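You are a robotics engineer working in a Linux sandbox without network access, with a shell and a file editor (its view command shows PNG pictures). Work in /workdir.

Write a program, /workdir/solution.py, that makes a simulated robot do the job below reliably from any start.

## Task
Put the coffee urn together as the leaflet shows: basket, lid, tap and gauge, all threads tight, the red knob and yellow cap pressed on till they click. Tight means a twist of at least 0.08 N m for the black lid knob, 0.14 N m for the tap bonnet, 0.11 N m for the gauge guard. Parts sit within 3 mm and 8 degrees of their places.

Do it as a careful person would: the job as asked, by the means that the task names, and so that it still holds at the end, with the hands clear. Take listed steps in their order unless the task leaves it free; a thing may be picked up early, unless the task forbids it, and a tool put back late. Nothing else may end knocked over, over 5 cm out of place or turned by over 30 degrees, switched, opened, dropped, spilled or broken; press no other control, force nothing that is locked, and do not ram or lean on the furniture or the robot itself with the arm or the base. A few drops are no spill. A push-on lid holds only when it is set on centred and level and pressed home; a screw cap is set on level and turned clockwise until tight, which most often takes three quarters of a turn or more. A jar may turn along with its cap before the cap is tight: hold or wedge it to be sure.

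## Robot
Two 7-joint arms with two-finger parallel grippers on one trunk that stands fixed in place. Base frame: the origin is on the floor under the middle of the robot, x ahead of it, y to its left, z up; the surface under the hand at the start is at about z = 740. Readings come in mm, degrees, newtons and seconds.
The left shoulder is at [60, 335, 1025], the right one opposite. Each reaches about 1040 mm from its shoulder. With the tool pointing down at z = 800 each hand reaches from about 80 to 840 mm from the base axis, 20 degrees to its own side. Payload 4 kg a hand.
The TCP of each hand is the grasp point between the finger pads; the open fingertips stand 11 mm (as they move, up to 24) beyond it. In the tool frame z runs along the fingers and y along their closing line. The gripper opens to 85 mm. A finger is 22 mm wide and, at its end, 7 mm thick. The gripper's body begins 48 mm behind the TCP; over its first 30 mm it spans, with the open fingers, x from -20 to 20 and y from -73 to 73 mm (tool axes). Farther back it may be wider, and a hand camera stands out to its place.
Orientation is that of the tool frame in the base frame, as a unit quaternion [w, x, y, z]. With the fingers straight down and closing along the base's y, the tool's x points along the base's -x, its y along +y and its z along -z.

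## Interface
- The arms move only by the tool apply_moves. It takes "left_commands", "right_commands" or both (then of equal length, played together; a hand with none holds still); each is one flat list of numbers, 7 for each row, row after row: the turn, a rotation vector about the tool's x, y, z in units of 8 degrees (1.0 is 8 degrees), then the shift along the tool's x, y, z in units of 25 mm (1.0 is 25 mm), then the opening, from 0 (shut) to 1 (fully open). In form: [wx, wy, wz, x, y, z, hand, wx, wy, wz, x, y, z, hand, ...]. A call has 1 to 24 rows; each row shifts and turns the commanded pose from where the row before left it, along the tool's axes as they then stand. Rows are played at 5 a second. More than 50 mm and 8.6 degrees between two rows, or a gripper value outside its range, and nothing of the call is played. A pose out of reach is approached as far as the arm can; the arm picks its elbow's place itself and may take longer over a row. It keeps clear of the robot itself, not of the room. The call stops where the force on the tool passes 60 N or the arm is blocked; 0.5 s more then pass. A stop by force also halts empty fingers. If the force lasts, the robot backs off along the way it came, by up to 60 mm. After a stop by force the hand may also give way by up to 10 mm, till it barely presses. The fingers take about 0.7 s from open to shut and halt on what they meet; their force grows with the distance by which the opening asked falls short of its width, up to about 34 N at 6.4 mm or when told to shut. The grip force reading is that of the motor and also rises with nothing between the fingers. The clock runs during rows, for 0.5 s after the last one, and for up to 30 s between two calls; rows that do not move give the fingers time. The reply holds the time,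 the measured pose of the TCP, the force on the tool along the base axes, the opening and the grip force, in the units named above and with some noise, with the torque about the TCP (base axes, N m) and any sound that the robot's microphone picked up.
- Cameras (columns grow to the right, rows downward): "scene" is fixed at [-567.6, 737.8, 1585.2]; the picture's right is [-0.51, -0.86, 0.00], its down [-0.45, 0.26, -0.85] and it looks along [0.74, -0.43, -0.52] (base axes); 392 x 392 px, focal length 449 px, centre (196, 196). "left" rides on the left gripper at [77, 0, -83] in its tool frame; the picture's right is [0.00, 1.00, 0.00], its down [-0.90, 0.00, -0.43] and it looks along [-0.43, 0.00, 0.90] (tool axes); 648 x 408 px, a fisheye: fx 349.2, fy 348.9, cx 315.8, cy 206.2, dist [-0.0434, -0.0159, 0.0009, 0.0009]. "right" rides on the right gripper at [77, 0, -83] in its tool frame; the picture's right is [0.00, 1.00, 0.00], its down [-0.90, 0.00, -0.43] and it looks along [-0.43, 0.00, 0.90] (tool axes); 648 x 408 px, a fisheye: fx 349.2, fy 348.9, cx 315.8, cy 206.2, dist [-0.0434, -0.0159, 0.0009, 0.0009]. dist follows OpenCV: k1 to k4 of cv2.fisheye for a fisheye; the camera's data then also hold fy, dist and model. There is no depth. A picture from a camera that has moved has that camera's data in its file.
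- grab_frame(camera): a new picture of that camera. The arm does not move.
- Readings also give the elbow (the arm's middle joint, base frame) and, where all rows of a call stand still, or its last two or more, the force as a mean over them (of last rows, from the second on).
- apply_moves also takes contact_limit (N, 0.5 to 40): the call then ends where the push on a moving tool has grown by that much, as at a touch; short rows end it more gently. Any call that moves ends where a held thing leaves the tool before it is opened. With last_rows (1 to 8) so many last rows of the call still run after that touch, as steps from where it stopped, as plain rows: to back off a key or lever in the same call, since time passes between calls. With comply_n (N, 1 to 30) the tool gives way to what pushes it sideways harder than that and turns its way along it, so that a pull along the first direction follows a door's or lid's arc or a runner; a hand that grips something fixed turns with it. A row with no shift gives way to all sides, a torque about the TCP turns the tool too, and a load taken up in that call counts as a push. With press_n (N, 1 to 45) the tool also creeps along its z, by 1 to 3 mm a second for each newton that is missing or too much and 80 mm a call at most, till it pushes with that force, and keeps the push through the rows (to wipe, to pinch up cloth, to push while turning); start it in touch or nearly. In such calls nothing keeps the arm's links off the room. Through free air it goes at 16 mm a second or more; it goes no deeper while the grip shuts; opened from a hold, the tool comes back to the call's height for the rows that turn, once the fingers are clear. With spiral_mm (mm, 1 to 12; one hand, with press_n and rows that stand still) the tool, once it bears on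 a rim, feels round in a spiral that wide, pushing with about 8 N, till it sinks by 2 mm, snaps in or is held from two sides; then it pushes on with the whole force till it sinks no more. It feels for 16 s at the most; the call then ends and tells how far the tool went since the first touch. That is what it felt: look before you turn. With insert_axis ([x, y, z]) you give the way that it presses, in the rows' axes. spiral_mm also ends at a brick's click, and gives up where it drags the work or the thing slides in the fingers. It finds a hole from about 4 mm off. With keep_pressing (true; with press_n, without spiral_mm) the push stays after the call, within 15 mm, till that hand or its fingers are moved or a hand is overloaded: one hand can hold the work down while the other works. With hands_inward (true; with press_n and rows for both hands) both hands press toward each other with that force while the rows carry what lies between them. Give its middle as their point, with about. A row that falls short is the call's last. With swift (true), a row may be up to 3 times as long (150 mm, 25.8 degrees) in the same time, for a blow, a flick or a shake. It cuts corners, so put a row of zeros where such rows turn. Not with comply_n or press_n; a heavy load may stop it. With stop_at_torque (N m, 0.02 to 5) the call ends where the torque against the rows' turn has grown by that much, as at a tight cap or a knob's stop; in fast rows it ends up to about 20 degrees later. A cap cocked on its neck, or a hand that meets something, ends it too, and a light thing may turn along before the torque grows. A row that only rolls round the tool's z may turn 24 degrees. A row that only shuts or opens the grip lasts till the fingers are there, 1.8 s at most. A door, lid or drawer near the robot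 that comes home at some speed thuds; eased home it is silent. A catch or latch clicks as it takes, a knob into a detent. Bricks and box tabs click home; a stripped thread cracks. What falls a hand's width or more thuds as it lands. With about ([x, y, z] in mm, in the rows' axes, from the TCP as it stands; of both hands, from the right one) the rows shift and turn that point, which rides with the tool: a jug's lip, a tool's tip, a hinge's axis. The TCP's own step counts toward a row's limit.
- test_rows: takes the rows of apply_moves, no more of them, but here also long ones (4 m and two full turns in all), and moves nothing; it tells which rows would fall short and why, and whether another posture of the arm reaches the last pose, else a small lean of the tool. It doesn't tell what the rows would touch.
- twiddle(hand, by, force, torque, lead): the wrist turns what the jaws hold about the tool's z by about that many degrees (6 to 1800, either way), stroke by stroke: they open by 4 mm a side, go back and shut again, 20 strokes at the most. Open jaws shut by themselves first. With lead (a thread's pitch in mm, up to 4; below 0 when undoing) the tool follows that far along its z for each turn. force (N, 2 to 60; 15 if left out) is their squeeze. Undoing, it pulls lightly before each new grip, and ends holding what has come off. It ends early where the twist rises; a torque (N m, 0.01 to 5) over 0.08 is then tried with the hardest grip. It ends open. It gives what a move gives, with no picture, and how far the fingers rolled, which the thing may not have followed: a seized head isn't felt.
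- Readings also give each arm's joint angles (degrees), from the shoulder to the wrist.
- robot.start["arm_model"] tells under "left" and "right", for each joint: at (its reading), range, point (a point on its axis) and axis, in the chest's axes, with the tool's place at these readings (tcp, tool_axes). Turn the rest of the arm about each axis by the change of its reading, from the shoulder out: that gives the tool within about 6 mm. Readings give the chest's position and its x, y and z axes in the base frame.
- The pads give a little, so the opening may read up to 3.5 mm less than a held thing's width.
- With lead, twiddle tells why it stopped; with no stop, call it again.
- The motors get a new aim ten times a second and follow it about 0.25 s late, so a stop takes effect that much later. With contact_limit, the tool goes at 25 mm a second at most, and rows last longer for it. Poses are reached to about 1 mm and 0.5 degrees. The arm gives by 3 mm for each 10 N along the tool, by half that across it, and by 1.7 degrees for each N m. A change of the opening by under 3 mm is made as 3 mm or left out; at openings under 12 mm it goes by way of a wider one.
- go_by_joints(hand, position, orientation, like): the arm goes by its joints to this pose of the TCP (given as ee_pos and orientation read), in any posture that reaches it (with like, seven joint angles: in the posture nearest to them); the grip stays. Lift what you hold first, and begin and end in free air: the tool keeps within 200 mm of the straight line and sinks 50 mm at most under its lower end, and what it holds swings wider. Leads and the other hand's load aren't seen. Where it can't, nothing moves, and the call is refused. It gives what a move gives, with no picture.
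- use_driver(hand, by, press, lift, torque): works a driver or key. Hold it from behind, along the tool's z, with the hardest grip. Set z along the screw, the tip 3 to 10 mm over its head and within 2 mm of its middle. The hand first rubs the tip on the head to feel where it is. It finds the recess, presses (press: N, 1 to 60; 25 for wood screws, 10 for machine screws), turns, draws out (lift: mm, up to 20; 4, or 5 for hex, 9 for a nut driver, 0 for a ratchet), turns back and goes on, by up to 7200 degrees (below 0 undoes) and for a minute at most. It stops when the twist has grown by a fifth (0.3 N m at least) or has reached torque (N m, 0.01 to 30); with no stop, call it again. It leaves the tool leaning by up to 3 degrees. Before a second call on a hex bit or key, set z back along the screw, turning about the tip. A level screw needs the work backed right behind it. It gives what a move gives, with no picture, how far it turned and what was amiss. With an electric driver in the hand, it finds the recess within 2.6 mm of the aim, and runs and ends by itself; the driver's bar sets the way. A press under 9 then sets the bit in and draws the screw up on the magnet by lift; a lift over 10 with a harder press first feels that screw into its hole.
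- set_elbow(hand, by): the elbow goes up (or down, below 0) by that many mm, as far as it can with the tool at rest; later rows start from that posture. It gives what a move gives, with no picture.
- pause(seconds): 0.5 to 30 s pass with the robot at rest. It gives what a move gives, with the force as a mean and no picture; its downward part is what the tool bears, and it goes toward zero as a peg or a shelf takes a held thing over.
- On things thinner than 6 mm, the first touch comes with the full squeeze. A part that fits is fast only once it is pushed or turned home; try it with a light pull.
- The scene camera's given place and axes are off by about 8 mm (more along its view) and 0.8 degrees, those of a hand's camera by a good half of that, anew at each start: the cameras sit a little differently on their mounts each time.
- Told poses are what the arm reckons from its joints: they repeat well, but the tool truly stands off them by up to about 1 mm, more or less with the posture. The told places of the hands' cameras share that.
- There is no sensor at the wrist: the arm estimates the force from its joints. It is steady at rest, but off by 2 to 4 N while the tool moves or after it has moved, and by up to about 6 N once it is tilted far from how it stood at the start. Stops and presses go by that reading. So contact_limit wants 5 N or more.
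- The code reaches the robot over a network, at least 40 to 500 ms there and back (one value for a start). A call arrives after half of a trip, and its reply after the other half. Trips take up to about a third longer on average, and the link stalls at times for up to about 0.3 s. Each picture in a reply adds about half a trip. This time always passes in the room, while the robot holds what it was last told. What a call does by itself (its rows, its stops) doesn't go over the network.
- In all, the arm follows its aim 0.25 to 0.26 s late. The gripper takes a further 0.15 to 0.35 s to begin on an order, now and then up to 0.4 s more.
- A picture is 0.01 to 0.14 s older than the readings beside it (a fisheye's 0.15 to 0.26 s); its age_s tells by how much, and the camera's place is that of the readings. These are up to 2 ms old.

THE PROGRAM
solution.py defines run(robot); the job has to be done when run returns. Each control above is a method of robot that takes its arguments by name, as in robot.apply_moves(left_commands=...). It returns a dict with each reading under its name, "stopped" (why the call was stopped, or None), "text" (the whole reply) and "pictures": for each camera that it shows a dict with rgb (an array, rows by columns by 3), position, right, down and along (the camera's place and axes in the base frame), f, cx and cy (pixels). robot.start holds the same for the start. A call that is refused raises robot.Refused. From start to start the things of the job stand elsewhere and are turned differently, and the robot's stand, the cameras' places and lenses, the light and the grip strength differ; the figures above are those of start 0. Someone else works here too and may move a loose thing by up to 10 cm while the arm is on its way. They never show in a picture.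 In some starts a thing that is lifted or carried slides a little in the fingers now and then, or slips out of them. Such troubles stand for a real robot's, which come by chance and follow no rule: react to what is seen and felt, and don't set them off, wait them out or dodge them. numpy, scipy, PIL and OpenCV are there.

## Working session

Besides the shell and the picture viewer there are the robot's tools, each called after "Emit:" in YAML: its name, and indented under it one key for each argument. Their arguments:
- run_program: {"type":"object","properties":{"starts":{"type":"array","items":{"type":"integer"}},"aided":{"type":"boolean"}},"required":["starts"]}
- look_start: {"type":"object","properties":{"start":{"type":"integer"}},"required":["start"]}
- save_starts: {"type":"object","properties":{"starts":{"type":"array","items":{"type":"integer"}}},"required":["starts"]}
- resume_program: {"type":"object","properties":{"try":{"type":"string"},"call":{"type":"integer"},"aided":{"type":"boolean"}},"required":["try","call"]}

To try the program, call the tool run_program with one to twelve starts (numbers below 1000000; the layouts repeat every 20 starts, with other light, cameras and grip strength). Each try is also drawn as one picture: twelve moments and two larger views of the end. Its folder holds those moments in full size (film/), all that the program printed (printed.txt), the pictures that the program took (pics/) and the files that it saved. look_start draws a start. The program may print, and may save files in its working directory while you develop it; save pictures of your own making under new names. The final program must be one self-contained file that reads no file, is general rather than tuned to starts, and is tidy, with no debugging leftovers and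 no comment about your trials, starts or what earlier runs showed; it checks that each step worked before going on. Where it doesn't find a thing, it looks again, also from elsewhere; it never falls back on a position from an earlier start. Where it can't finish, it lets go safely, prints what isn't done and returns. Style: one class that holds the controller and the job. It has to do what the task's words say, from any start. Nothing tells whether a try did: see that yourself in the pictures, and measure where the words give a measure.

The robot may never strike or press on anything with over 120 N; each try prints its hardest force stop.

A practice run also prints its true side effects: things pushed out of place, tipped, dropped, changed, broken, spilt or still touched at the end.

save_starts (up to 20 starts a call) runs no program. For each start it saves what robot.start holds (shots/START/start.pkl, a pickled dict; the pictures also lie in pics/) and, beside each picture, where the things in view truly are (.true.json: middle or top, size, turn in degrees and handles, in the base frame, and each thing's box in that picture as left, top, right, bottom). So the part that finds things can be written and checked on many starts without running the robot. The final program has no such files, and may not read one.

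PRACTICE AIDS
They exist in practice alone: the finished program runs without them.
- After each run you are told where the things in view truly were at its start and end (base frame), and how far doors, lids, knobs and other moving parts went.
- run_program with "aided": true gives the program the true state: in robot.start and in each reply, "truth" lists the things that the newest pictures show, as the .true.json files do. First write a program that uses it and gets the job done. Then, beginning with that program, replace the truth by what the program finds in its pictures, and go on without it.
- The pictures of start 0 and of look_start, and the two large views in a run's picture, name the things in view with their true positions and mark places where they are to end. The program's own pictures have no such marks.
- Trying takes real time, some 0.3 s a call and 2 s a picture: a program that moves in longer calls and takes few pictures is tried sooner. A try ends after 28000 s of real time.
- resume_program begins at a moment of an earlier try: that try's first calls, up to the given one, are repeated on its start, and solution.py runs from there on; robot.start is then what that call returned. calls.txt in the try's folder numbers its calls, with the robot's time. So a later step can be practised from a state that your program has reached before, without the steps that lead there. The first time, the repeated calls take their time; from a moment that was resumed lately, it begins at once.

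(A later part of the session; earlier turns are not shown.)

```bash
cd /workdir; ls; wc -l src/*.py
```

```text
__pycache__
b.sh
dev
mk.sh
mont.py
pics
r.sh
runs
shots
show.sh
sol.py
solution.py
src
start0
tab.py
tmp
   91 src/p0_head.py
  148 src/p1_parts.py
  454 src/p2_vision.py
  248 src/p3_arm.py
  160 src/p4_find.py
  612 src/p5_job.py
 1713 total
```

```bash
cd /workdir; cat src/p0_head.py src/p1_parts.py
```

```text
"""Assembles the coffee urn as its leaflet shows.

Lengths are in mm, angles in degrees, forces in N. A heading is the direction, in the base frame, in
which a tool's x axis (the side of its camera) points.
"""
from dataclasses import dataclass
from types import SimpleNamespace

import cv2
import numpy as np
from scipy.optimize import least_squares, minimize
from scipy.spatial.transform import Rotation

HANDS = ("left", "right")
OTHER = {"left": "right", "right": "left"}
UP = np.array([0.0, 0.0, 1.0])
TABLE = 740.0
TRAY = 745.0

SHOULDER = {"left": np.array([60.0, 335.0, 1025.0]), "right": np.array([60.0, -335.0, 1025.0])}
UPPER_ARM, FOREARM, WRIST = 420.8, 314.4, 309.5
SIDE = {"left": 1.0, "right": -1.0}
REACH = 720.0
FULL_OPENING = 85.0
CRUISE = 890.0

CAMERA_PLACE = np.array([76.8, 0.0, -82.5])
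CAMERA_AXES = np.array([[0.0, -0.90259, -0.43051], [1.0, 0.0, 0.0], [0.0, -0.43051, 0.90259]])


class Setback(Exception):
    """Something did not go as planned; the step may be tried again."""


class Unfinished(Exception):
    """The job cannot go on."""


def vec(*values):
    return np.array(values, float)


def unit(v):
    return v / (np.linalg.norm(v, axis=-1, keepdims=True) + 1e-12)


def toward(angle):
    return vec(np.cos(np.radians(angle)), np.sin(np.radians(angle)), 0.0)


def bearing(v):
    return float(np.degrees(np.arctan2(v[1], v[0])))


def wrap(angle, period=360.0):
    return (angle + period / 2) % period - period / 2


def at_height(point, z):
    return vec(point[0], point[1], z)


def apart(a, b):
    return float(np.hypot(a[0] - b[0], a[1] - b[1]))


def turned(rotvec):
    return Rotation.from_rotvec(rotvec, degrees=True).as_matrix()


def rotvec_of(matrix):
    return Rotation.from_matrix(matrix).as_rotvec(degrees=True)


def swing(a, b):
    """The shortest rotation that takes direction a to direction b, as a rotation vector."""
    axis = np.cross(a, b)
    return unit(axis) * np.degrees(np.arctan2(np.linalg.norm(axis), np.dot(a, b)))


def facing(heading, pitch=0.0):
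    """Tool axes with the fingers down, pitched away from the camera's side."""
    x = toward(heading)
    return np.column_stack([x, np.cross(-UP, x), -UP]) @ turned([0.0, -pitch, 0.0])


def fingertip(opening):
    """How far the fingertips stand beyond the TCP."""
    return float(np.sqrt(57.5 ** 2 - (opening / 2 - 5.7) ** 2) - 33.4)


# -------------------------------------------------------------------- the parts

SECTION_SCALE = 4
# Hue, its spread and the least saturation of the plain colours.
HUES = {"red": (7, 11, 0.28), "orange": (26, 9, 0.31), "yellow": (51, 15, 0.31), "blue": (218, 18, 0.16)}


def circle(count):
    angle = np.linspace(0, 2 * np.pi, count, endpoint=False)
    return np.column_stack([np.cos(angle), np.sin(angle), 0 * angle])


@dataclass(eq=False)
class Shape:
    """A turned shape. Its profile is (radius, height) pairs up the outside, over the top and down the
    inside; rings are the indices of those that show as edges."""
    name: str
    colour: str
    profile: list
    rings: tuple
    shown_from: float = -1.0
    reversible: bool = False

    def __post_init__(self):
        self.profile = profile = np.array(self.profile, float)
        self.radius, self.height = profile.max(0)
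        self.spacing = self.radius / 12 + 0.6
        section = np.zeros((int(self.height * SECTION_SCALE) + 2, int(self.radius * SECTION_SCALE) + 2), np.uint8)
        cv2.fillPoly(section, [np.round(profile * SECTION_SCALE).astype(np.int32)], 1)
        self.section = cv2.erode(section, np.ones((3, 3), np.uint8)) > 0
        rings = [(circle(int(2 * np.pi * r / self.spacing) + 4), r, z) for r, z in profile[list(self.rings)]]
        self.ring_points = np.concatenate([c * r + UP * z for c, r, z in rings])
        self.ring_tangents = np.concatenate([np.cross(UP, c) for c, _, _ in rings])
        bands = [a + (b - a) * t for a, b in zip(profile, profile[1:]) for t in (0.3, 0.7)]
        self.skin = np.concatenate([circle(int(5 + 9 * r / self.radius)) * r + UP * z for r, z in bands])

    def lying(self):
        """The slope of the axis and the height of the middle when the shape lies on its side."""
        slopes = np.radians(np.arange(-40, 40, 0.5))
        heights = (np.outer(np.cos(slopes), self.profile[:, 0])
                   - np.outer(np.sin(slopes), self.profile[:, 1] - self.height / 2)).max(1)
        return slopes[heights.argmin()], heights.min()

    def slices(self, foot, axis):
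        """The middles and radii of some cuts across the shape."""
        outside = self.profile[:self.profile[:, 1].argmax() + 1]
        cuts = [a + (b - a) * t for a, b in zip(outside, outside[1:])
                for t in np.linspace(1, 0, int(abs(b[1] - a[1]) / 15) + 1, endpoint=False)]
        return [(foot + axis * z, r) for r, z in [outside[0], *cuts]]


PUMP = Shape("pump tube", "steel", [(0, 0), (25, 0), (25, 2), (5, 15), (5, 76), (10, 76), (10, 79), (5, 79), (5, 165),
                                    (3.3, 165), (3.3, 150), (0, 150)], (2, 6, 8, 9))
WIDE_SPRING = Shape("wide basket spring", "steel", [(7.7, 0), (9.5, 0), (9.5, 21.5), (7.7, 21.5), (7.7, 0)], (1, 2, 3),
                    reversible=True)
BASKET = Shape("coffee basket", "steel", [(6, 0), (58, 0), (58, 46), (60, 46), (60, 48), (57, 48), (57, 3), (8, 3),
                                          (8, 46), (6, 46)], (1, 4, 5, 6, 8, 9))
FILTER = Shape("mesh filter", "mirror", [(10, 0), (54, 0), (54, 3), (50, 3), (13, 3), (13, 22), (10, 22)], (1, 2, 3, 4, 5, 6))
SPREADER = Shape("water spreader", "steel", [(6, 0), (61, 0), (61, 2.5), (11, 2.5), (11, 16), (6, 16)], (2, 3, 4, 5))
LID = Shape("urn lid", "steel", [(0, 0), (70, 0), (70, 9), (78, 9), (78, 11.5), (70, 13), (12, 22), (12, 31), (3, 31),
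                                 (3, 43), (0, 43)], (4, 6, 7, 9))
KNOB = Shape("black lid knob", "black", [(0, 0), (10, 0), (10, 12), (17, 16), (17, 25), (14, 28), (0, 28)], (1, 3, 4))
CUP = Shape("seat cup", "orange", [(0, 0), (9.2, 0), (9.2, 18), (5.3, 18), (5.3, 6), (0, 6)], (1, 2, 3))
STEM = Shape("tap stem", "white", [(0, 0), (5, 0), (5, 12), (9, 12), (9, 15), (3, 15), (3, 62), (0, 62)], (3, 4, 6), 11)
NARROW_SPRING = Shape("narrow tap spring", "steel", [(5.2, 0), (6.8, 0), (6.8, 19.5), (5.2, 19.5), (5.2, 0)], (1, 2, 3),
                      reversible=True)
BONNET = Shape("tap bonnet", "black", [(14, 0), (17.5, 0), (17.5, 23), (4.5, 23), (4.5, 18), (14, 18)], (1, 2, 3))
RED_KNOB = Shape("red tap knob", "red", [(0, 0), (7, 0), (7, 14), (11, 19), (11, 28), (8.5, 31), (0, 31)], (1, 3, 4))
SEAL = Shape("gauge seal", "blue", [(3.2, 0), (7.2, 0), (7.2, 9), (3.2, 9)], (1, 2, 3), reversible=True)
GLASS = Shape("gauge tube", "steel", [(5, 0), (7, 0), (7, 124), (5, 124)], (1, 2, 3), 14, reversible=True)
GUARD = Shape("gauge guard", "steel", [(11, 0), (14.6, 0), (14.6, 15.5), (9.8, 15.5), (10.2, 131), (8, 131), (8, 9), (11, 9)],
              (1, 2, 4, 5))
CAP = Shape("gauge cap", "yellow", [(0, 0), (12.5, 0), (12.5, 16), (10.5, 19), (0, 19)], (1, 2))
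TAP = Shape("tap", "mirror", [(0, 0), (13.5, 0), (13.5, 45), (11.5, 45), (10, 43.5), (10, 13), (0, 13)], (1, 2, 3, 4))
SOCKET = Shape("gauge socket", "mirror", [(0, 0), (11.5, 0), (11.5, 30), (9.3, 30), (8, 28.7), (8, 13), (0, 13)], (1, 2, 3, 4))
URN = Shape("coffee urn body", "mirror", [(0, 0), (78, 0), (78, 30), (74, 30), (74, 212), (75.5, 212), (75.5, 215), (72.5, 215),
                                          (72.5, 50), (0, 50)], (1, 6, 7))
RIM = Shape("urn's rim", "mirror", [(72.5, 0), (75.5, 0), (75.5, 3), (72.5, 3)], (2, 3))
TOP_COILS = {spring: Shape("top coil", "steel", spring.profile * [1, 0.07] + [0, spring.height - 2], (2, 3))
             for spring in (WIDE_SPRING, NARROW_SPRING)}
HANDLE_REACH, HANDLE_HEIGHT = 99.0, 918.0

# Where the urn's fixtures stand: distance from its axis, angle from the tap's side, height of the foot.
SITES = {URN: (0.0, 0.0, TABLE), TAP: (133.0, 0.0, 799.0), SOCKET: (116.0, -47.0, 799.0)}

# The parts of each hand, those that are easiest to tell apart first.
PARTS = {"left": [FILTER, LID, BASKET, PUMP],
         "right": [SPREADER, CUP, RED_KNOB, CAP, SEAL, BONNET, KNOB, STEM, WIDE_SPRING, GLASS, GUARD, NARROW_SPRING]}
OFTEN_LYING = {GUARD, NARROW_SPRING}


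@dataclass(eq=False)
class Step:
    """How one part is fitted. Heights are those of feet in the base frame, unless said otherwise."""
    part: Shape
    hand: str
    width: float            # where it is gripped
    tips: float             # height of the fingertips over its foot
    site: Shape             # the fixture that it belongs to
    guide: Shape            # what it goes into or over
    release: float          # where it is let go
    seat: float             # where it ends
    shows: float            # how well a picture must agree for it to count as being there
    slack: float = 2.2      # how far above its release it may stop, being past all that it could catch on
    squeeze: float = 85.0   # by how much the opening asked falls short of the width
    pitch: float = 0.0
    twist: float = 0.0      # at which a screwed part is left, in N m
    clicks: bool = False


STEPS = [
    Step(PUMP, "left", 10, 115, URN, RIM, 786, 786, 0.28, 8),
    Step(WIDE_SPRING, "right", 19, 8, URN, PUMP, 894, 865, 0.16, 20, squeeze=3),
    Step(BASKET, "left", 16, 23, URN, PUMP, 887, 887, 0.28, 20),
    Step(FILTER, "left", 26, 8, URN, BASKET, 890, 890, 0.46, 15),
    Step(SPREADER, "right", 22, 5, URN, BASKET, 935, 935, 0.52, 8),
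    Step(LID, "left", 24, 24, URN, RIM, 946, 946, 0.42, 3),
    Step(KNOB, "right", 34, 12, URN, LID, 980, 977, 0.2, 4.5, twist=0.18),
    Step(CUP, "right", 18, 11, TAP, TAP, 833, 812, 0.15, 6, squeeze=5),
    Step(STEM, "right", 6, 40, TAP, TAP, 818, 818, 0.3, 5),
    Step(NARROW_SPRING, "right", 13.5, 9, TAP, TAP, 835, 833, 0.24, 5, squeeze=3.5),
    Step(BONNET, "right", 36, 8, TAP, TAP, 841, 835.5, 0.28, twist=0.25),
    Step(RED_KNOB, "right", 22, 13, TAP, BONNET, 869, 867.5, 0.2, 6, clicks=True),
    Step(SEAL, "right", 14.5, 5.2, SOCKET, SOCKET, 826, 812, 0.15, 1.7, squeeze=5.5, pitch=10),
    Step(GLASS, "right", 14, 95, SOCKET, SOCKET, 821, 821, 0.28, 4, squeeze=6),
    Step(GUARD, "right", 20.5, 115, SOCKET, GLASS, 827, 821.5, 0.28, twist=0.2),
    Step(CAP, "right", 25, 7, SOCKET, GUARD, 948, 946, 0.2, clicks=True),
]
SEATS = {step.part: step.seat for step in STEPS} | {fixture: site[2] for fixture, site in SITES.items()} | {RIM: 952.0}

# The urn is worked on at this distance ahead, with its tap on this side: both arms reach all of it there.
WORK_DISTANCE = 497.0
WORK_SIDE = -30.0

# The furniture, measured from the spreader's place on its tray. The bin is upright cylinders: x, y, top, radius.
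WALLS = {"left": 915.0, "right": 435.0}
TABLE_EDGE, SHELF_EDGE, SHELF_HEIGHT = -305.0, 150.0, 1345.0
LEAFLET_CORNER = vec(110, 230)
BIN = np.array([(124, -259, 820, 28), (129, -305, 820, 31), (129, -355, 820, 31), (129, -405, 820, 31),
                (175, -264, 820, 31), (230, -325, 820, 92)], float)

THREAD_TURN = 1080.0
TIPPING = -55.0  # the pitch at which a part is taken that is to be tipped by a quarter turn
TALL = 100.0  # a part taller than this can also be taken leaning back, and stood up by a nearly level hand
LEANING = 25.0
ALL_ROUND = np.arange(-180.0, 180.0, 15.0)
```

```bash
cd /workdir; cat src/p2_vision.py
```

```text
# -------------------------------------------------------------------- cameras

def view_of(picture, place, opening, mount):
    """A hand camera's picture with the tool's pose and the maps that the searches read."""
    u, _, vt = np.linalg.svd(np.column_stack([picture[key] for key in ("right", "down", "along")]))
    axes = u @ vt @ CAMERA_AXES.T
    view = SimpleNamespace(
        place=(place + np.array(picture["position"]) - axes @ CAMERA_PLACE) / 2, axes=axes, opening=opening,
        focal=vec(picture["f"], picture["fy"]), middle=vec(picture["cx"], picture["cy"]) - 0.5,
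        bend=np.array(picture["dist"]), maps={},
        image=cv2.GaussianBlur(np.asarray(picture["rgb"], np.float32), (0, 0), 0.7))
    mount_camera(view, mount)
    view.free = ~hand_mask(view)
    return view


def mount_camera(view, mount):
    """Places a view's camera; mount is its shift and turn, in the tool's axes, from where it is told."""
    view.eye = view.place + view.axes @ (CAMERA_PLACE + mount[:3])
    view.lens = view.axes @ turned(mount[3:]) @ CAMERA_AXES


def fisheye(view, angle):
    return angle * np.polyval([*view.bend[::-1], 1.0], angle * angle)


def project(view, points):
    q = (points - view.eye) @ view.lens
    off = np.hypot(q[..., 0], q[..., 1]) + 1e-9
    angle = np.minimum(np.arctan2(off, q[..., 2]), 1.4)
    return q[..., :2] * (fisheye(view, angle) / off)[..., None] * view.focal + view.middle


def sight(view, pixels):
    m = (np.asarray(pixels, float) - view.middle) / view.focal
    off = np.linalg.norm(m, axis=-1, keepdims=True) + 1e-9
    angle = off.copy()
    for _ in range(8):
        angle *= off / fisheye(view, angle)
    return np.concatenate([m * np.sin(angle) / off, np.cos(angle)], -1) @ view.lens.T


def on_level(view, pixels, z):
    rays = sight(view, pixels)
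    return view.eye + rays * (z - view.eye[2]) / np.minimum(rays[..., 2:], -0.05)


def at_pixels(image, pixels):
    """An image's values at pixels, zero outside it."""
    u, v = np.moveaxis(np.round(pixels).astype(int), -1, 0)
    within = (u >= 0) & (v >= 0) & (u < image.shape[1]) & (v < image.shape[0])
    values = image[np.where(within, v, 0), np.where(within, u, 0)]
    return values * within.reshape(within.shape + (1,) * (image.ndim - 2))


def fill_hull(mask, pixels):
    hull = cv2.convexHull(np.round(np.clip(pixels, -2000, 2000) * 8).astype(np.int32))
    cv2.fillConvexPoly(mask, hull, 1, shift=3)


def hand_mask(view):
    """The pixels that show the fingers, or lie beyond the lens."""
    mask = np.zeros(view.image.shape[:2], np.uint8)
    tip, gap = fingertip(view.opening), view.opening / 2
    links = [(10, [(gap, tip), (gap + 8, tip), (gap + 15, tip - 10), (gap, tip - 38), (gap + 17, tip - 38)]),
             (14, [(gap + 2, tip - 36), (gap + 17, tip - 33), (gap + 2, tip - 55), (gap + 32, tip - 44),
                   (gap + 34, tip - 58)]),
             (20, [(gap + 2, tip - 46), (gap + 15, tip - 44), (6, -70), (20, -80)]),
             (14, [(gap + 22, tip - 47), (gap + 33, tip - 47), (72, -75), (30, -80)])]
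    for half, section in links:
        corners = np.array([(x, y, z) for x in (-half, half) for y, z in section])
        corners = (corners[:, None] + corners[None]).reshape(-1, 3) / 2
        for side in (-1, 1):
            fill_hull(mask, project(view, view.place + (corners * [1, side, 1]) @ view.axes.T))
    rows, columns = np.indices(mask.shape)
    mask[np.hypot(columns - view.middle[0], rows - view.middle[1]) > 0.95 * view.focal[0]] = 1
    mask[[0, -1]] = mask[:, [0, -1]] = 1
    return cv2.dilate(mask, np.ones((5, 5), np.uint8)) > 0


def edge_map(view):
    """For each pixel, the doubled angle of the edge through it, as a vector of length 1 at clear edges."""
    image = np.sqrt(view.image + 8)
    gx, gy = (cv2.Sobel(image, cv2.CV_32F, dx, 1 - dx, scale=1 / 8) for dx in (1, 0))
    strength = (gx * gx + gy * gy).sum(2)
    floor = 0.02 + 4 * np.median(strength[view.free])
    return np.dstack([(gx * gx - gy * gy).sum(2), 2 * (gx * gy).sum(2)]) / (strength + floor)[..., None]


def detail_map(view):
    """For each pixel, a vector of length 1 where there is fine detail, and of length 0 on a bare floor."""
    image = np.sqrt(view.image + 8)
    fine = cv2.GaussianBlur(((image - cv2.GaussianBlur(image, (0, 0), 1.2)) ** 2).sum(2), (0, 0), 1.2) ** 1.5
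    return np.dstack([fine / (fine + (0.012 + 5 * np.median(fine[view.free]) ** (2 / 3)) ** 1.5), 0 * fine])


def blurred(view, kind, blur):
    """One of those two maps, blurred, and blank where the picture shows the hand."""
    if kind not in view.maps:
        view.maps[kind] = (kind(view) * view.free[..., None]).astype(np.float32)
    if (kind, blur) not in view.maps:
        view.maps[kind, blur] = cv2.GaussianBlur(view.maps[kind], (0, 0), blur)
    return view.maps[kind, blur]


def ramp(values, low, high):
    return np.clip((values - low) / (high - low), 0, 1)


def colour_map(view, colour):
    """How well each pixel fits a colour, from 0 to 1."""
    if colour not in view.maps:
        hue, saturation, value = cv2.split(cv2.cvtColor(view.image / 255, cv2.COLOR_RGB2HSV))
        green = ramp(abs(wrap(hue - 135)), 65, 45) * ramp(saturation, 0.1, 0.22)
        if colour in HUES:
            middle, spread, least = HUES[colour]
            fit = ramp(abs(wrap(hue - middle)), spread + 6, spread) * ramp(saturation, least, least + 0.14)
        else:
            tray = np.median(np.append(saturation[green > 0.9], 0.3))
            plain = (1 - green * ramp(saturation / tray, 0.65, 0.9)) * ramp(saturation, 0.6, 0.4)
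            light = value / np.percentile(value[view.free], 70)
            fit = {"green": green, "black": ramp(light, 0.8, 0.62), "white": plain * ramp(light, 0.5, 0.75),
                   "steel": 0.25 + 0.75 * cv2.dilate(plain * ramp(value, 0.08, 0.2), np.ones((3, 3))),
                   "mirror": np.ones_like(hue)}[colour]
        view.maps[colour] = (fit * view.free).astype(np.float32)
    return view.maps[colour]


def sample(image, pixels):
    """An image's values between pixels, zero outside it."""
    values = cv2.remap(image, pixels.reshape(1, -1, 2).astype(np.float32), None, cv2.INTER_LINEAR)
    return values.reshape(pixels.shape[:-1] + image.shape[2:])


# -------------------------------------------------------------------- turned shapes in a picture

FAINT, CLEAR = 0.2, 0.33
SLIDES = np.eye(6)[:2]
SHIFTS = np.diag([1.0, 1.0, 2.0, 0.0, 0.0, 0.0])[:3]


def frame_about(axis, toward_eye):
    """Axes with z along a shape's axis and x toward the eye."""
    across = toward_eye - (toward_eye @ axis) * axis + vec(1e-6, 2e-6, 3e-6)
    x = unit(across - (across @ axis) * axis)
    return np.column_stack([x, np.cross(axis, x), axis])


def unhidden(shape, points, eye):
    """Which points the shape itself leaves in sight; all is in the shape's own axes."""
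    steps = np.geomspace(0.8, 2 * shape.radius + shape.height, 40)[:, None, None]
    path = points + steps * unit(eye - points)
    cells = np.stack([np.hypot(path[..., 0], path[..., 1]), path[..., 2]], -1) * SECTION_SCALE
    covered = at_pixels(shape.section, cells).any(0)
    return ~covered & (points[:, 2] >= shape.shown_from)


def skin_of(shape, foot, axis, eye):
    """Points of a turned shape's surface that are in sight, as offsets from its foot."""
    frame = frame_about(axis, eye - foot)
    return shape.skin[unhidden(shape, shape.skin, (eye - foot) @ frame)] @ frame.T


def edges_of(shape, foot, axis, eye):
    """Points on the edges that a turned shape shows, as offsets from its foot, and their directions."""
    frame = frame_about(axis, eye - foot)
    eye = (eye - foot) @ frame
    points, tangents = [shape.ring_points], [shape.ring_tangents]
    for (r0, z0), (r1, z1) in zip(shape.profile, shape.profile[1:]):
        if z1 - z0 > 2.5:
            cosine = (r0 + (eye[2] - z0) * (r1 - r0) / (z1 - z0)) / (eye[0] + 1e-6)
            if abs(cosine) < 0.97:
                count = int((z1 - z0) / shape.spacing * eye[0] / np.linalg.norm(eye)) + 1
                share = (np.arange(count)[:, None] + 0.5) / count
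                for sine in vec(-1, 1) * np.sqrt(1 - cosine ** 2):
                    low, high = vec(r0 * cosine, r0 * sine, z0), vec(r1 * cosine, r1 * sine, z1)
                    points.append(low + share * (high - low))
                    tangents.append(unit(high - low) + 0 * share)
    points, tangents = np.concatenate(points), np.concatenate(tangents)
    shown = unhidden(shape, points, eye)
    return points[shown] @ frame.T, tangents[shown] @ frame.T


def outline(view, shape, foot, axis):
    """The pixels round a shape's outline, in turn."""
    round_about = circle(30) @ frame_about(axis, view.eye - foot).T
    rings = project(view, foot + shape.profile[:, :1, None] * round_about + shape.profile[:, 1:, None] * axis)
    corner = rings.min((0, 1)) - 1
    rings = 2 * (rings - corner)
    mask = np.zeros(rings.max((0, 1)).astype(int)[::-1] + 3, np.uint8)
    for low, high in zip(rings, rings[1:]):
        fill_hull(mask, np.concatenate([low, high]))
    return max(cv2.findContours(mask, cv2.RETR_EXTERNAL, cv2.CHAIN_APPROX_NONE)[0], key=len)[:, 0] / 2 + corner


def hide(view, shape, foot, axis):
    """Leaves out of a view what a shape covers."""
    mask = cv2.fillPoly(np.zeros(view.free.shape, np.uint8), [np.round(outline(view, shape, foot, axis)).astype(np.int32)], 1)
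    covered = cv2.dilate(mask, np.ones((5, 5), np.uint8)) > 0
    for image in (view.free, *view.maps.values()):
        image[covered] = 0


def doubled(normals):
    u, v = normals.T
    return np.column_stack([u * u - v * v, 2 * u * v])


def edge_cue(view, shape, foot, axis):
    """A shape's edges as a cue: a map, layers of points (from the foot) at which it is read, the weights
    with which the layers add up, and the direction of the edge at each point."""
    points, tangents = edges_of(shape, foot, axis, view.eye)
    here, ahead = project(view, foot + np.stack([points, points + 0.2 * tangents]))
    normals = -doubled(unit(ahead - here))
    return edge_map, points[None], normals[None], normals


def outline_cue(view, shape, foot, axis):
    """Detail just inside a shape's outline and none just outside, as a cue."""
    pixels = outline(view, shape, foot, axis)
    normals = unit(np.roll(pixels, -4, 0) - np.roll(pixels, 4, 0))[::3, ::-1] * [-1, 1]
    layers = pixels[::3] + vec(0.5, 6.0)[:, None, None] * normals
    points = on_level(view, layers, middle_of(shape, foot, axis)[2]) - foot
    return detail_map, points, np.multiply.outer([1, -1], np.tile([1, 0], (len(normals), 1))), doubled(normals)


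def cue_for(axis):
    """Edges place a standing shape best; a lying one shows too many lines of its own."""
    return edge_cue if abs(axis[2]) > 0.9 else outline_cue


def balanced(fits, normals):
    """The mean fit of a cue's points, with half the weight on those whose direction fits worst."""
    main = unit(normals.sum(0))
    kinds = np.maximum(normals @ np.array([main, -main, [-main[1], main[0]], [main[1], -main[0]]]).T + 0.1, 0)
    return (fits.mean(-1) + (fits @ (kinds / (kinds.sum(0) + 1e-6))).min(-1)) / 2


def agreement(view, shape, foot, axis, blur=0.7, cue=edge_cue):
    """How well a picture bears a pose out (up to 1), and the share of the cue that it could show."""
    kind, points, weights, normals = cue(view, shape, foot, axis)
    pixels, skin = project(view, foot + points), project(view, foot + skin_of(shape, foot, axis, view.eye))
    seen, skin_seen = at_pixels(view.free, pixels).all(0), at_pixels(view.free, skin)
    if seen.sum() < 8 or not skin_seen.any():
        return 0.0, 0.0
    fit = balanced((sample(blurred(view, kind, blur), pixels) * weights).sum((0, 2))[seen], normals[seen])
    return float(fit * sample(colour_map(view, shape.colour), skin)[skin_seen].mean()), float(seen.mean())


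def refine(views, shape, foot, axis, freedom, blurs=(2.0, 0.7)):
    """Moves a pose, by the rows of freedom (a shift and a turn about the middle), to where it fits best."""
    freedom = np.array(freedom, float)
    for blur in blurs:
        half = axis * shape.height / 2
        cues = [(view, *cue_for(axis)(view, shape, foot, axis)) for view in views]

        def misfit(amounts):
            change = amounts @ freedom
            turn = turned(change[3:]).T
            total = 0.0
            for view, kind, points, weights, normals in cues:
                pixels = project(view, foot + half + change[:3] + (points - half) @ turn)
                total -= (sample(blurred(view, kind, blur), pixels) * weights).sum() / len(normals)
            return total

        simplex = np.vstack([np.zeros(len(freedom)), np.eye(len(freedom)) * blur])
        change = minimize(misfit, simplex[0], method="Nelder-Mead",
                          options={"initial_simplex": simplex, "xatol": 0.04 * blur, "fatol": 1.0}).x @ freedom
        axis = turned(change[3:]) @ axis
        foot = foot + half + change[:3] - axis * shape.height / 2
    return foot, axis


def scan(view, shape, level, axes, wanted, count):
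    """The likeliest poses of a shape whose middle is on a level, with one of the axes, where wanted(places)."""
    scale = view.focal[0] / max(view.eye[2] - level, 60.0)
    stride = int(np.clip(round(scale * shape.radius / 9), 1 if len(axes) == 1 else 2, 4))
    pad, tile, cue = 200, 54 if len(axes) == 1 else 108, cue_for(axes[0])
    image = blurred(view, edge_map if cue is edge_cue else detail_map, max(0.7 * stride, 1.0))
    image, colours = np.pad(image.view(np.complex64)[..., 0], pad), np.pad(colour_map(view, shape.colour), pad)
    found = []
    for top, left in np.ndindex(-(-view.free.shape[0] // tile), -(-view.free.shape[1] // tile)):
        grid = np.mgrid[left * tile:(left + 1) * tile:stride, top * tile:(top + 1) * tile:stride].T
        places = on_level(view, grid, level)
        keep = wanted(places) & at_pixels(view.free, grid)
        if not keep.any():
            continue
        rows, columns = np.nonzero(keep)
        row, column = int(rows.mean()), int(columns.mean())

        def values(source, offsets):
            """A map at offsets from each kept place, reckoned along one row and one column of the tile."""
            across, down = (project(view, line[:, None] + offsets) for line in (places[row], places[:, column]))
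            across, down = (np.round(p).astype(int) @ [1, source.shape[1]] for p in (across + pad, down - down[row]))
            return source.take(across[columns] + down[rows], mode="clip")

        best = []
        for axis in axes:
            half = axis * shape.height / 2
            foot = places[row, column] - half
            _, points, weights, normals = cue(view, shape, foot, axis)
            pick = np.linspace(0, len(normals) - 1, 70).astype(int)
            fits = sum((values(image, layer[pick] - half) * (weight[pick] @ [1, -1j]).astype(np.complex64)).real
                       for layer, weight in zip(points, weights))
            skin = skin_of(shape, foot, axis, view.eye)
            score = balanced(fits, normals[pick]) * values(colours, skin[::len(skin) // 16 + 1] - half).mean(1)
            best.append((score.max(), places[keep][score.argmax()] - half, axis))
        found += sorted(best, key=lambda entry: -entry[0])[:2]
    return [entry[1:] for entry in sorted(found, key=lambda entry: -entry[0])[:count]]


def support(views, shape, foot, axis):
    """How well the pictures together bear out that a loose part has a pose."""
    scores, shares = np.array([agreement(view, shape, foot, axis, cue=cue)
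                               for view in views for cue in (edge_cue, outline_cue)]).T
    coiled = shape in TOP_COILS and abs(axis[2]) < 0.9  # from the side, a spring's outline is broken up
    return float(scores @ shares ** 2 / max((shares ** 2).sum(), 1.6)) * (1.4 if coiled else 1.0)


def floor_at(views, shape, foot, axis):
    """The height of what a thing stands on: the green tray or the table."""
    green = []
    for view in views:
        pixels = project(view, foot + outline_cue(view, shape, foot, axis)[1][1])
        places = on_level(view, pixels, TRAY)
        beside = np.any([near(middle, radius + 25)(places) for middle, radius in shape.slices(foot, axis)], 0)
        green += list(sample(colour_map(view, "green"), pixels)[beside & at_pixels(view.free, pixels)])
    return TRAY if sum(green) > 0.35 * len(green) else TABLE


def roughness(view, points):
    """How much detail shows at points: near 0 on a bare floor, 1 where they are not in the picture."""
    pixels = project(view, points)
    return np.where(at_pixels(view.free, pixels), ramp(at_pixels(blurred(view, detail_map, 0.7), pixels)[..., 0], 0.2, 0.9), 1)


def freedom_of(axis):
    """The ways in which a thing may be shifted on its floor."""
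    if abs(axis[2]) > 0.9:
        return SLIDES
    return [[*(2 * unit(at_height(axis, 0))), 0, 0, 0], [*unit(np.cross(UP, axis)), 0, 0, 0], [0, 0, 0, 0, 0, 1.5]]


def search(views, shape, wanted, toppled, count=3):
    """Poses of a loose part as (support, foot, axis), the best first."""
    attitudes = [([UP], shape.height / 2, 1.0)]
    if toppled and shape.radius < 30:
        slope, height = shape.lying()
        turns = circle(max(int(shape.height / 2), 18))
        attitudes.append((turns * np.cos(slope) + UP * np.sin(slope), height, 1.0))
        if not shape.reversible:
            attitudes.append(([-UP], shape.height / 2, 0.85))
    found = []
    for axes, height, weight in attitudes:
        for view in views:
            poses = scan(view, shape, TRAY - 2 + height, axes, wanted, count)
            if len(axes) > 1:
                poses += [(foot + axis * shape.height * [1, 1, 0], axis * [-1, -1, 1]) for foot, axis in poses[:2]]
            for foot, axis in poses:
                middle = foot + axis * shape.height / 2
                middle = on_level(view, project(view, middle), floor_at([view], shape, foot, axis) + height)
                showing = [v for v in views if v is view or at_pixels(v.free, project(v, middle[None]))[0]]
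                pose = refine(showing, shape, middle - axis * shape.height / 2, axis, freedom_of(axis))
                if wanted(middle_of(shape, *pose)[None])[0]:
                    found.append((weight * support(showing, shape, *pose), *pose))
    best = []
    for entry in sorted(found, key=lambda entry: -entry[0]):
        if all(apart(middle_of(shape, *entry[1:]), middle_of(shape, *other[1:])) > 12 for other in best):
            best.append(entry)
    return best


def confirm(views, shape, foot, axis):
    """How well two pictures both bear out a pose, as (support, foot, axis). They may give it another height."""
    def rated(pose):
        low, high = sorted(support([view], shape, *pose) for view in views)
        return min((low + high) / 2, 1.5 * low) * (1.25 if shape is GUARD and abs(axis[2]) < 0.9 else 1.0), *pose

    level = rated(refine(views, shape, foot, axis, freedom_of(axis)))
    free = rated(refine(views, shape, foot, axis, [*freedom_of(axis), SHIFTS[2]], (3.0, 1.5, 0.7)))
    rise = free[1][2] - foot[2]
    return free if free[0] > 1.1 * level[0] and 3 < abs(rise) and -7 < rise < 15 and free[1][2] > TABLE - 2 else level


def middle_of(shape, foot, axis):
    return foot + axis * shape.height / 2


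def mount_from(views, mark, foot):
    """How a camera sits on its hand, from views of a flat part that stands near foot, at that height."""
    mount, face = np.zeros(6), UP * mark.profile[2, 1]
    for first in (True, False):
        pixels = []
        for view in views:
            mount_camera(view, mount)
            guesses = first and scan(view, mark, foot[2] + mark.height / 2, [UP], near(foot, 45), 1)
            seen, _ = refine([view], mark, guesses[0][0] if guesses else foot, UP, SHIFTS, (3.0, 1.5, 0.7))
            pixels.append(project(view, seen + face))

        def misfit(unknowns):
            for view in views:
                mount_camera(view, unknowns[:6])
            point = at_height(unknowns[6:], foot[2]) + face
            return np.concatenate([*(project(view, point) - pixel for view, pixel in zip(views, pixels)),
                                   unknowns[:6] * [0.02, 0.02, 0.02, 0.2, 0.2, 0.2]])

        fit = least_squares(misfit, [*mount, *foot[:2]], loss="soft_l1", f_scale=0.3)
        mount, foot = fit.x[:6], at_height(fit.x[6:], foot[2])
    print('calib', mount, foot, abs(fit.fun[:-6]).round(2))  # DEV
    return mount, np.percentile(abs(fit.fun[:-6]), 75)


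def near(place, distance):
    return lambda places: np.linalg.norm((places - place)[..., :2], axis=-1) < distance


def locate(view, shape, guess, distance):
    """The likeliest foot of an upright shape on the level of a guess and near it, as (support, foot)."""
    starts = scan(view, shape, guess[2] + shape.height / 2, [UP], near(guess, distance), 3)
    feet = [refine([view], shape, foot, UP, SLIDES, (2.5, 0.7))[0] for foot, _ in [(guess, UP), *starts]]
    scored = [(agreement(view, shape, foot, UP)[0], foot) for foot in feet]
    return max(scored, key=lambda entry: entry[0] - 0.1 * apart(entry[1], guess) / distance)


def handle_side(view, urn):
    """The direction, up to a half turn, in which the urn's black handles stand out."""
    shade = np.log(view.image.mean(2) + 10)

    def contrast(side):
        gains = []
        for turn in (0, 180):
            middle, along = at_height(urn + HANDLE_REACH * toward(side + turn), HANDLE_HEIGHT), toward(side + turn + 90)
            bar = middle + np.outer(np.arange(-27, 28, 3), along)
            on, beside = project(view, bar), project(view, bar + 9 * toward(side + turn))
            seen = at_pixels(view.free, on) & at_pixels(view.free, beside)
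            gains.append(np.clip(sample(shade, beside) - sample(shade, on), -0.6, 0.6) * seen)
        return np.mean(gains)

    return max(np.arange(0.0, 180.0, 1.0), key=contrast)


def fixtures_in(view, urn, side):
    """How well a picture shows the tap and the socket about a side of the urn, and at which side it does best."""
    def score(angle):
        return np.mean([agreement(view, fixture, fixture_foot(fixture, urn, angle), UP, 1.2)[0] for fixture in (TAP, SOCKET)])

    return max((score(angle), wrap(angle)) for angle in side + np.arange(-8, 8.1, 0.5))


def fixture_foot(fixture, urn, tap_side):
    reach, turn, z = SITES[fixture]
    return at_height(urn + reach * toward(tap_side + turn), z)
```

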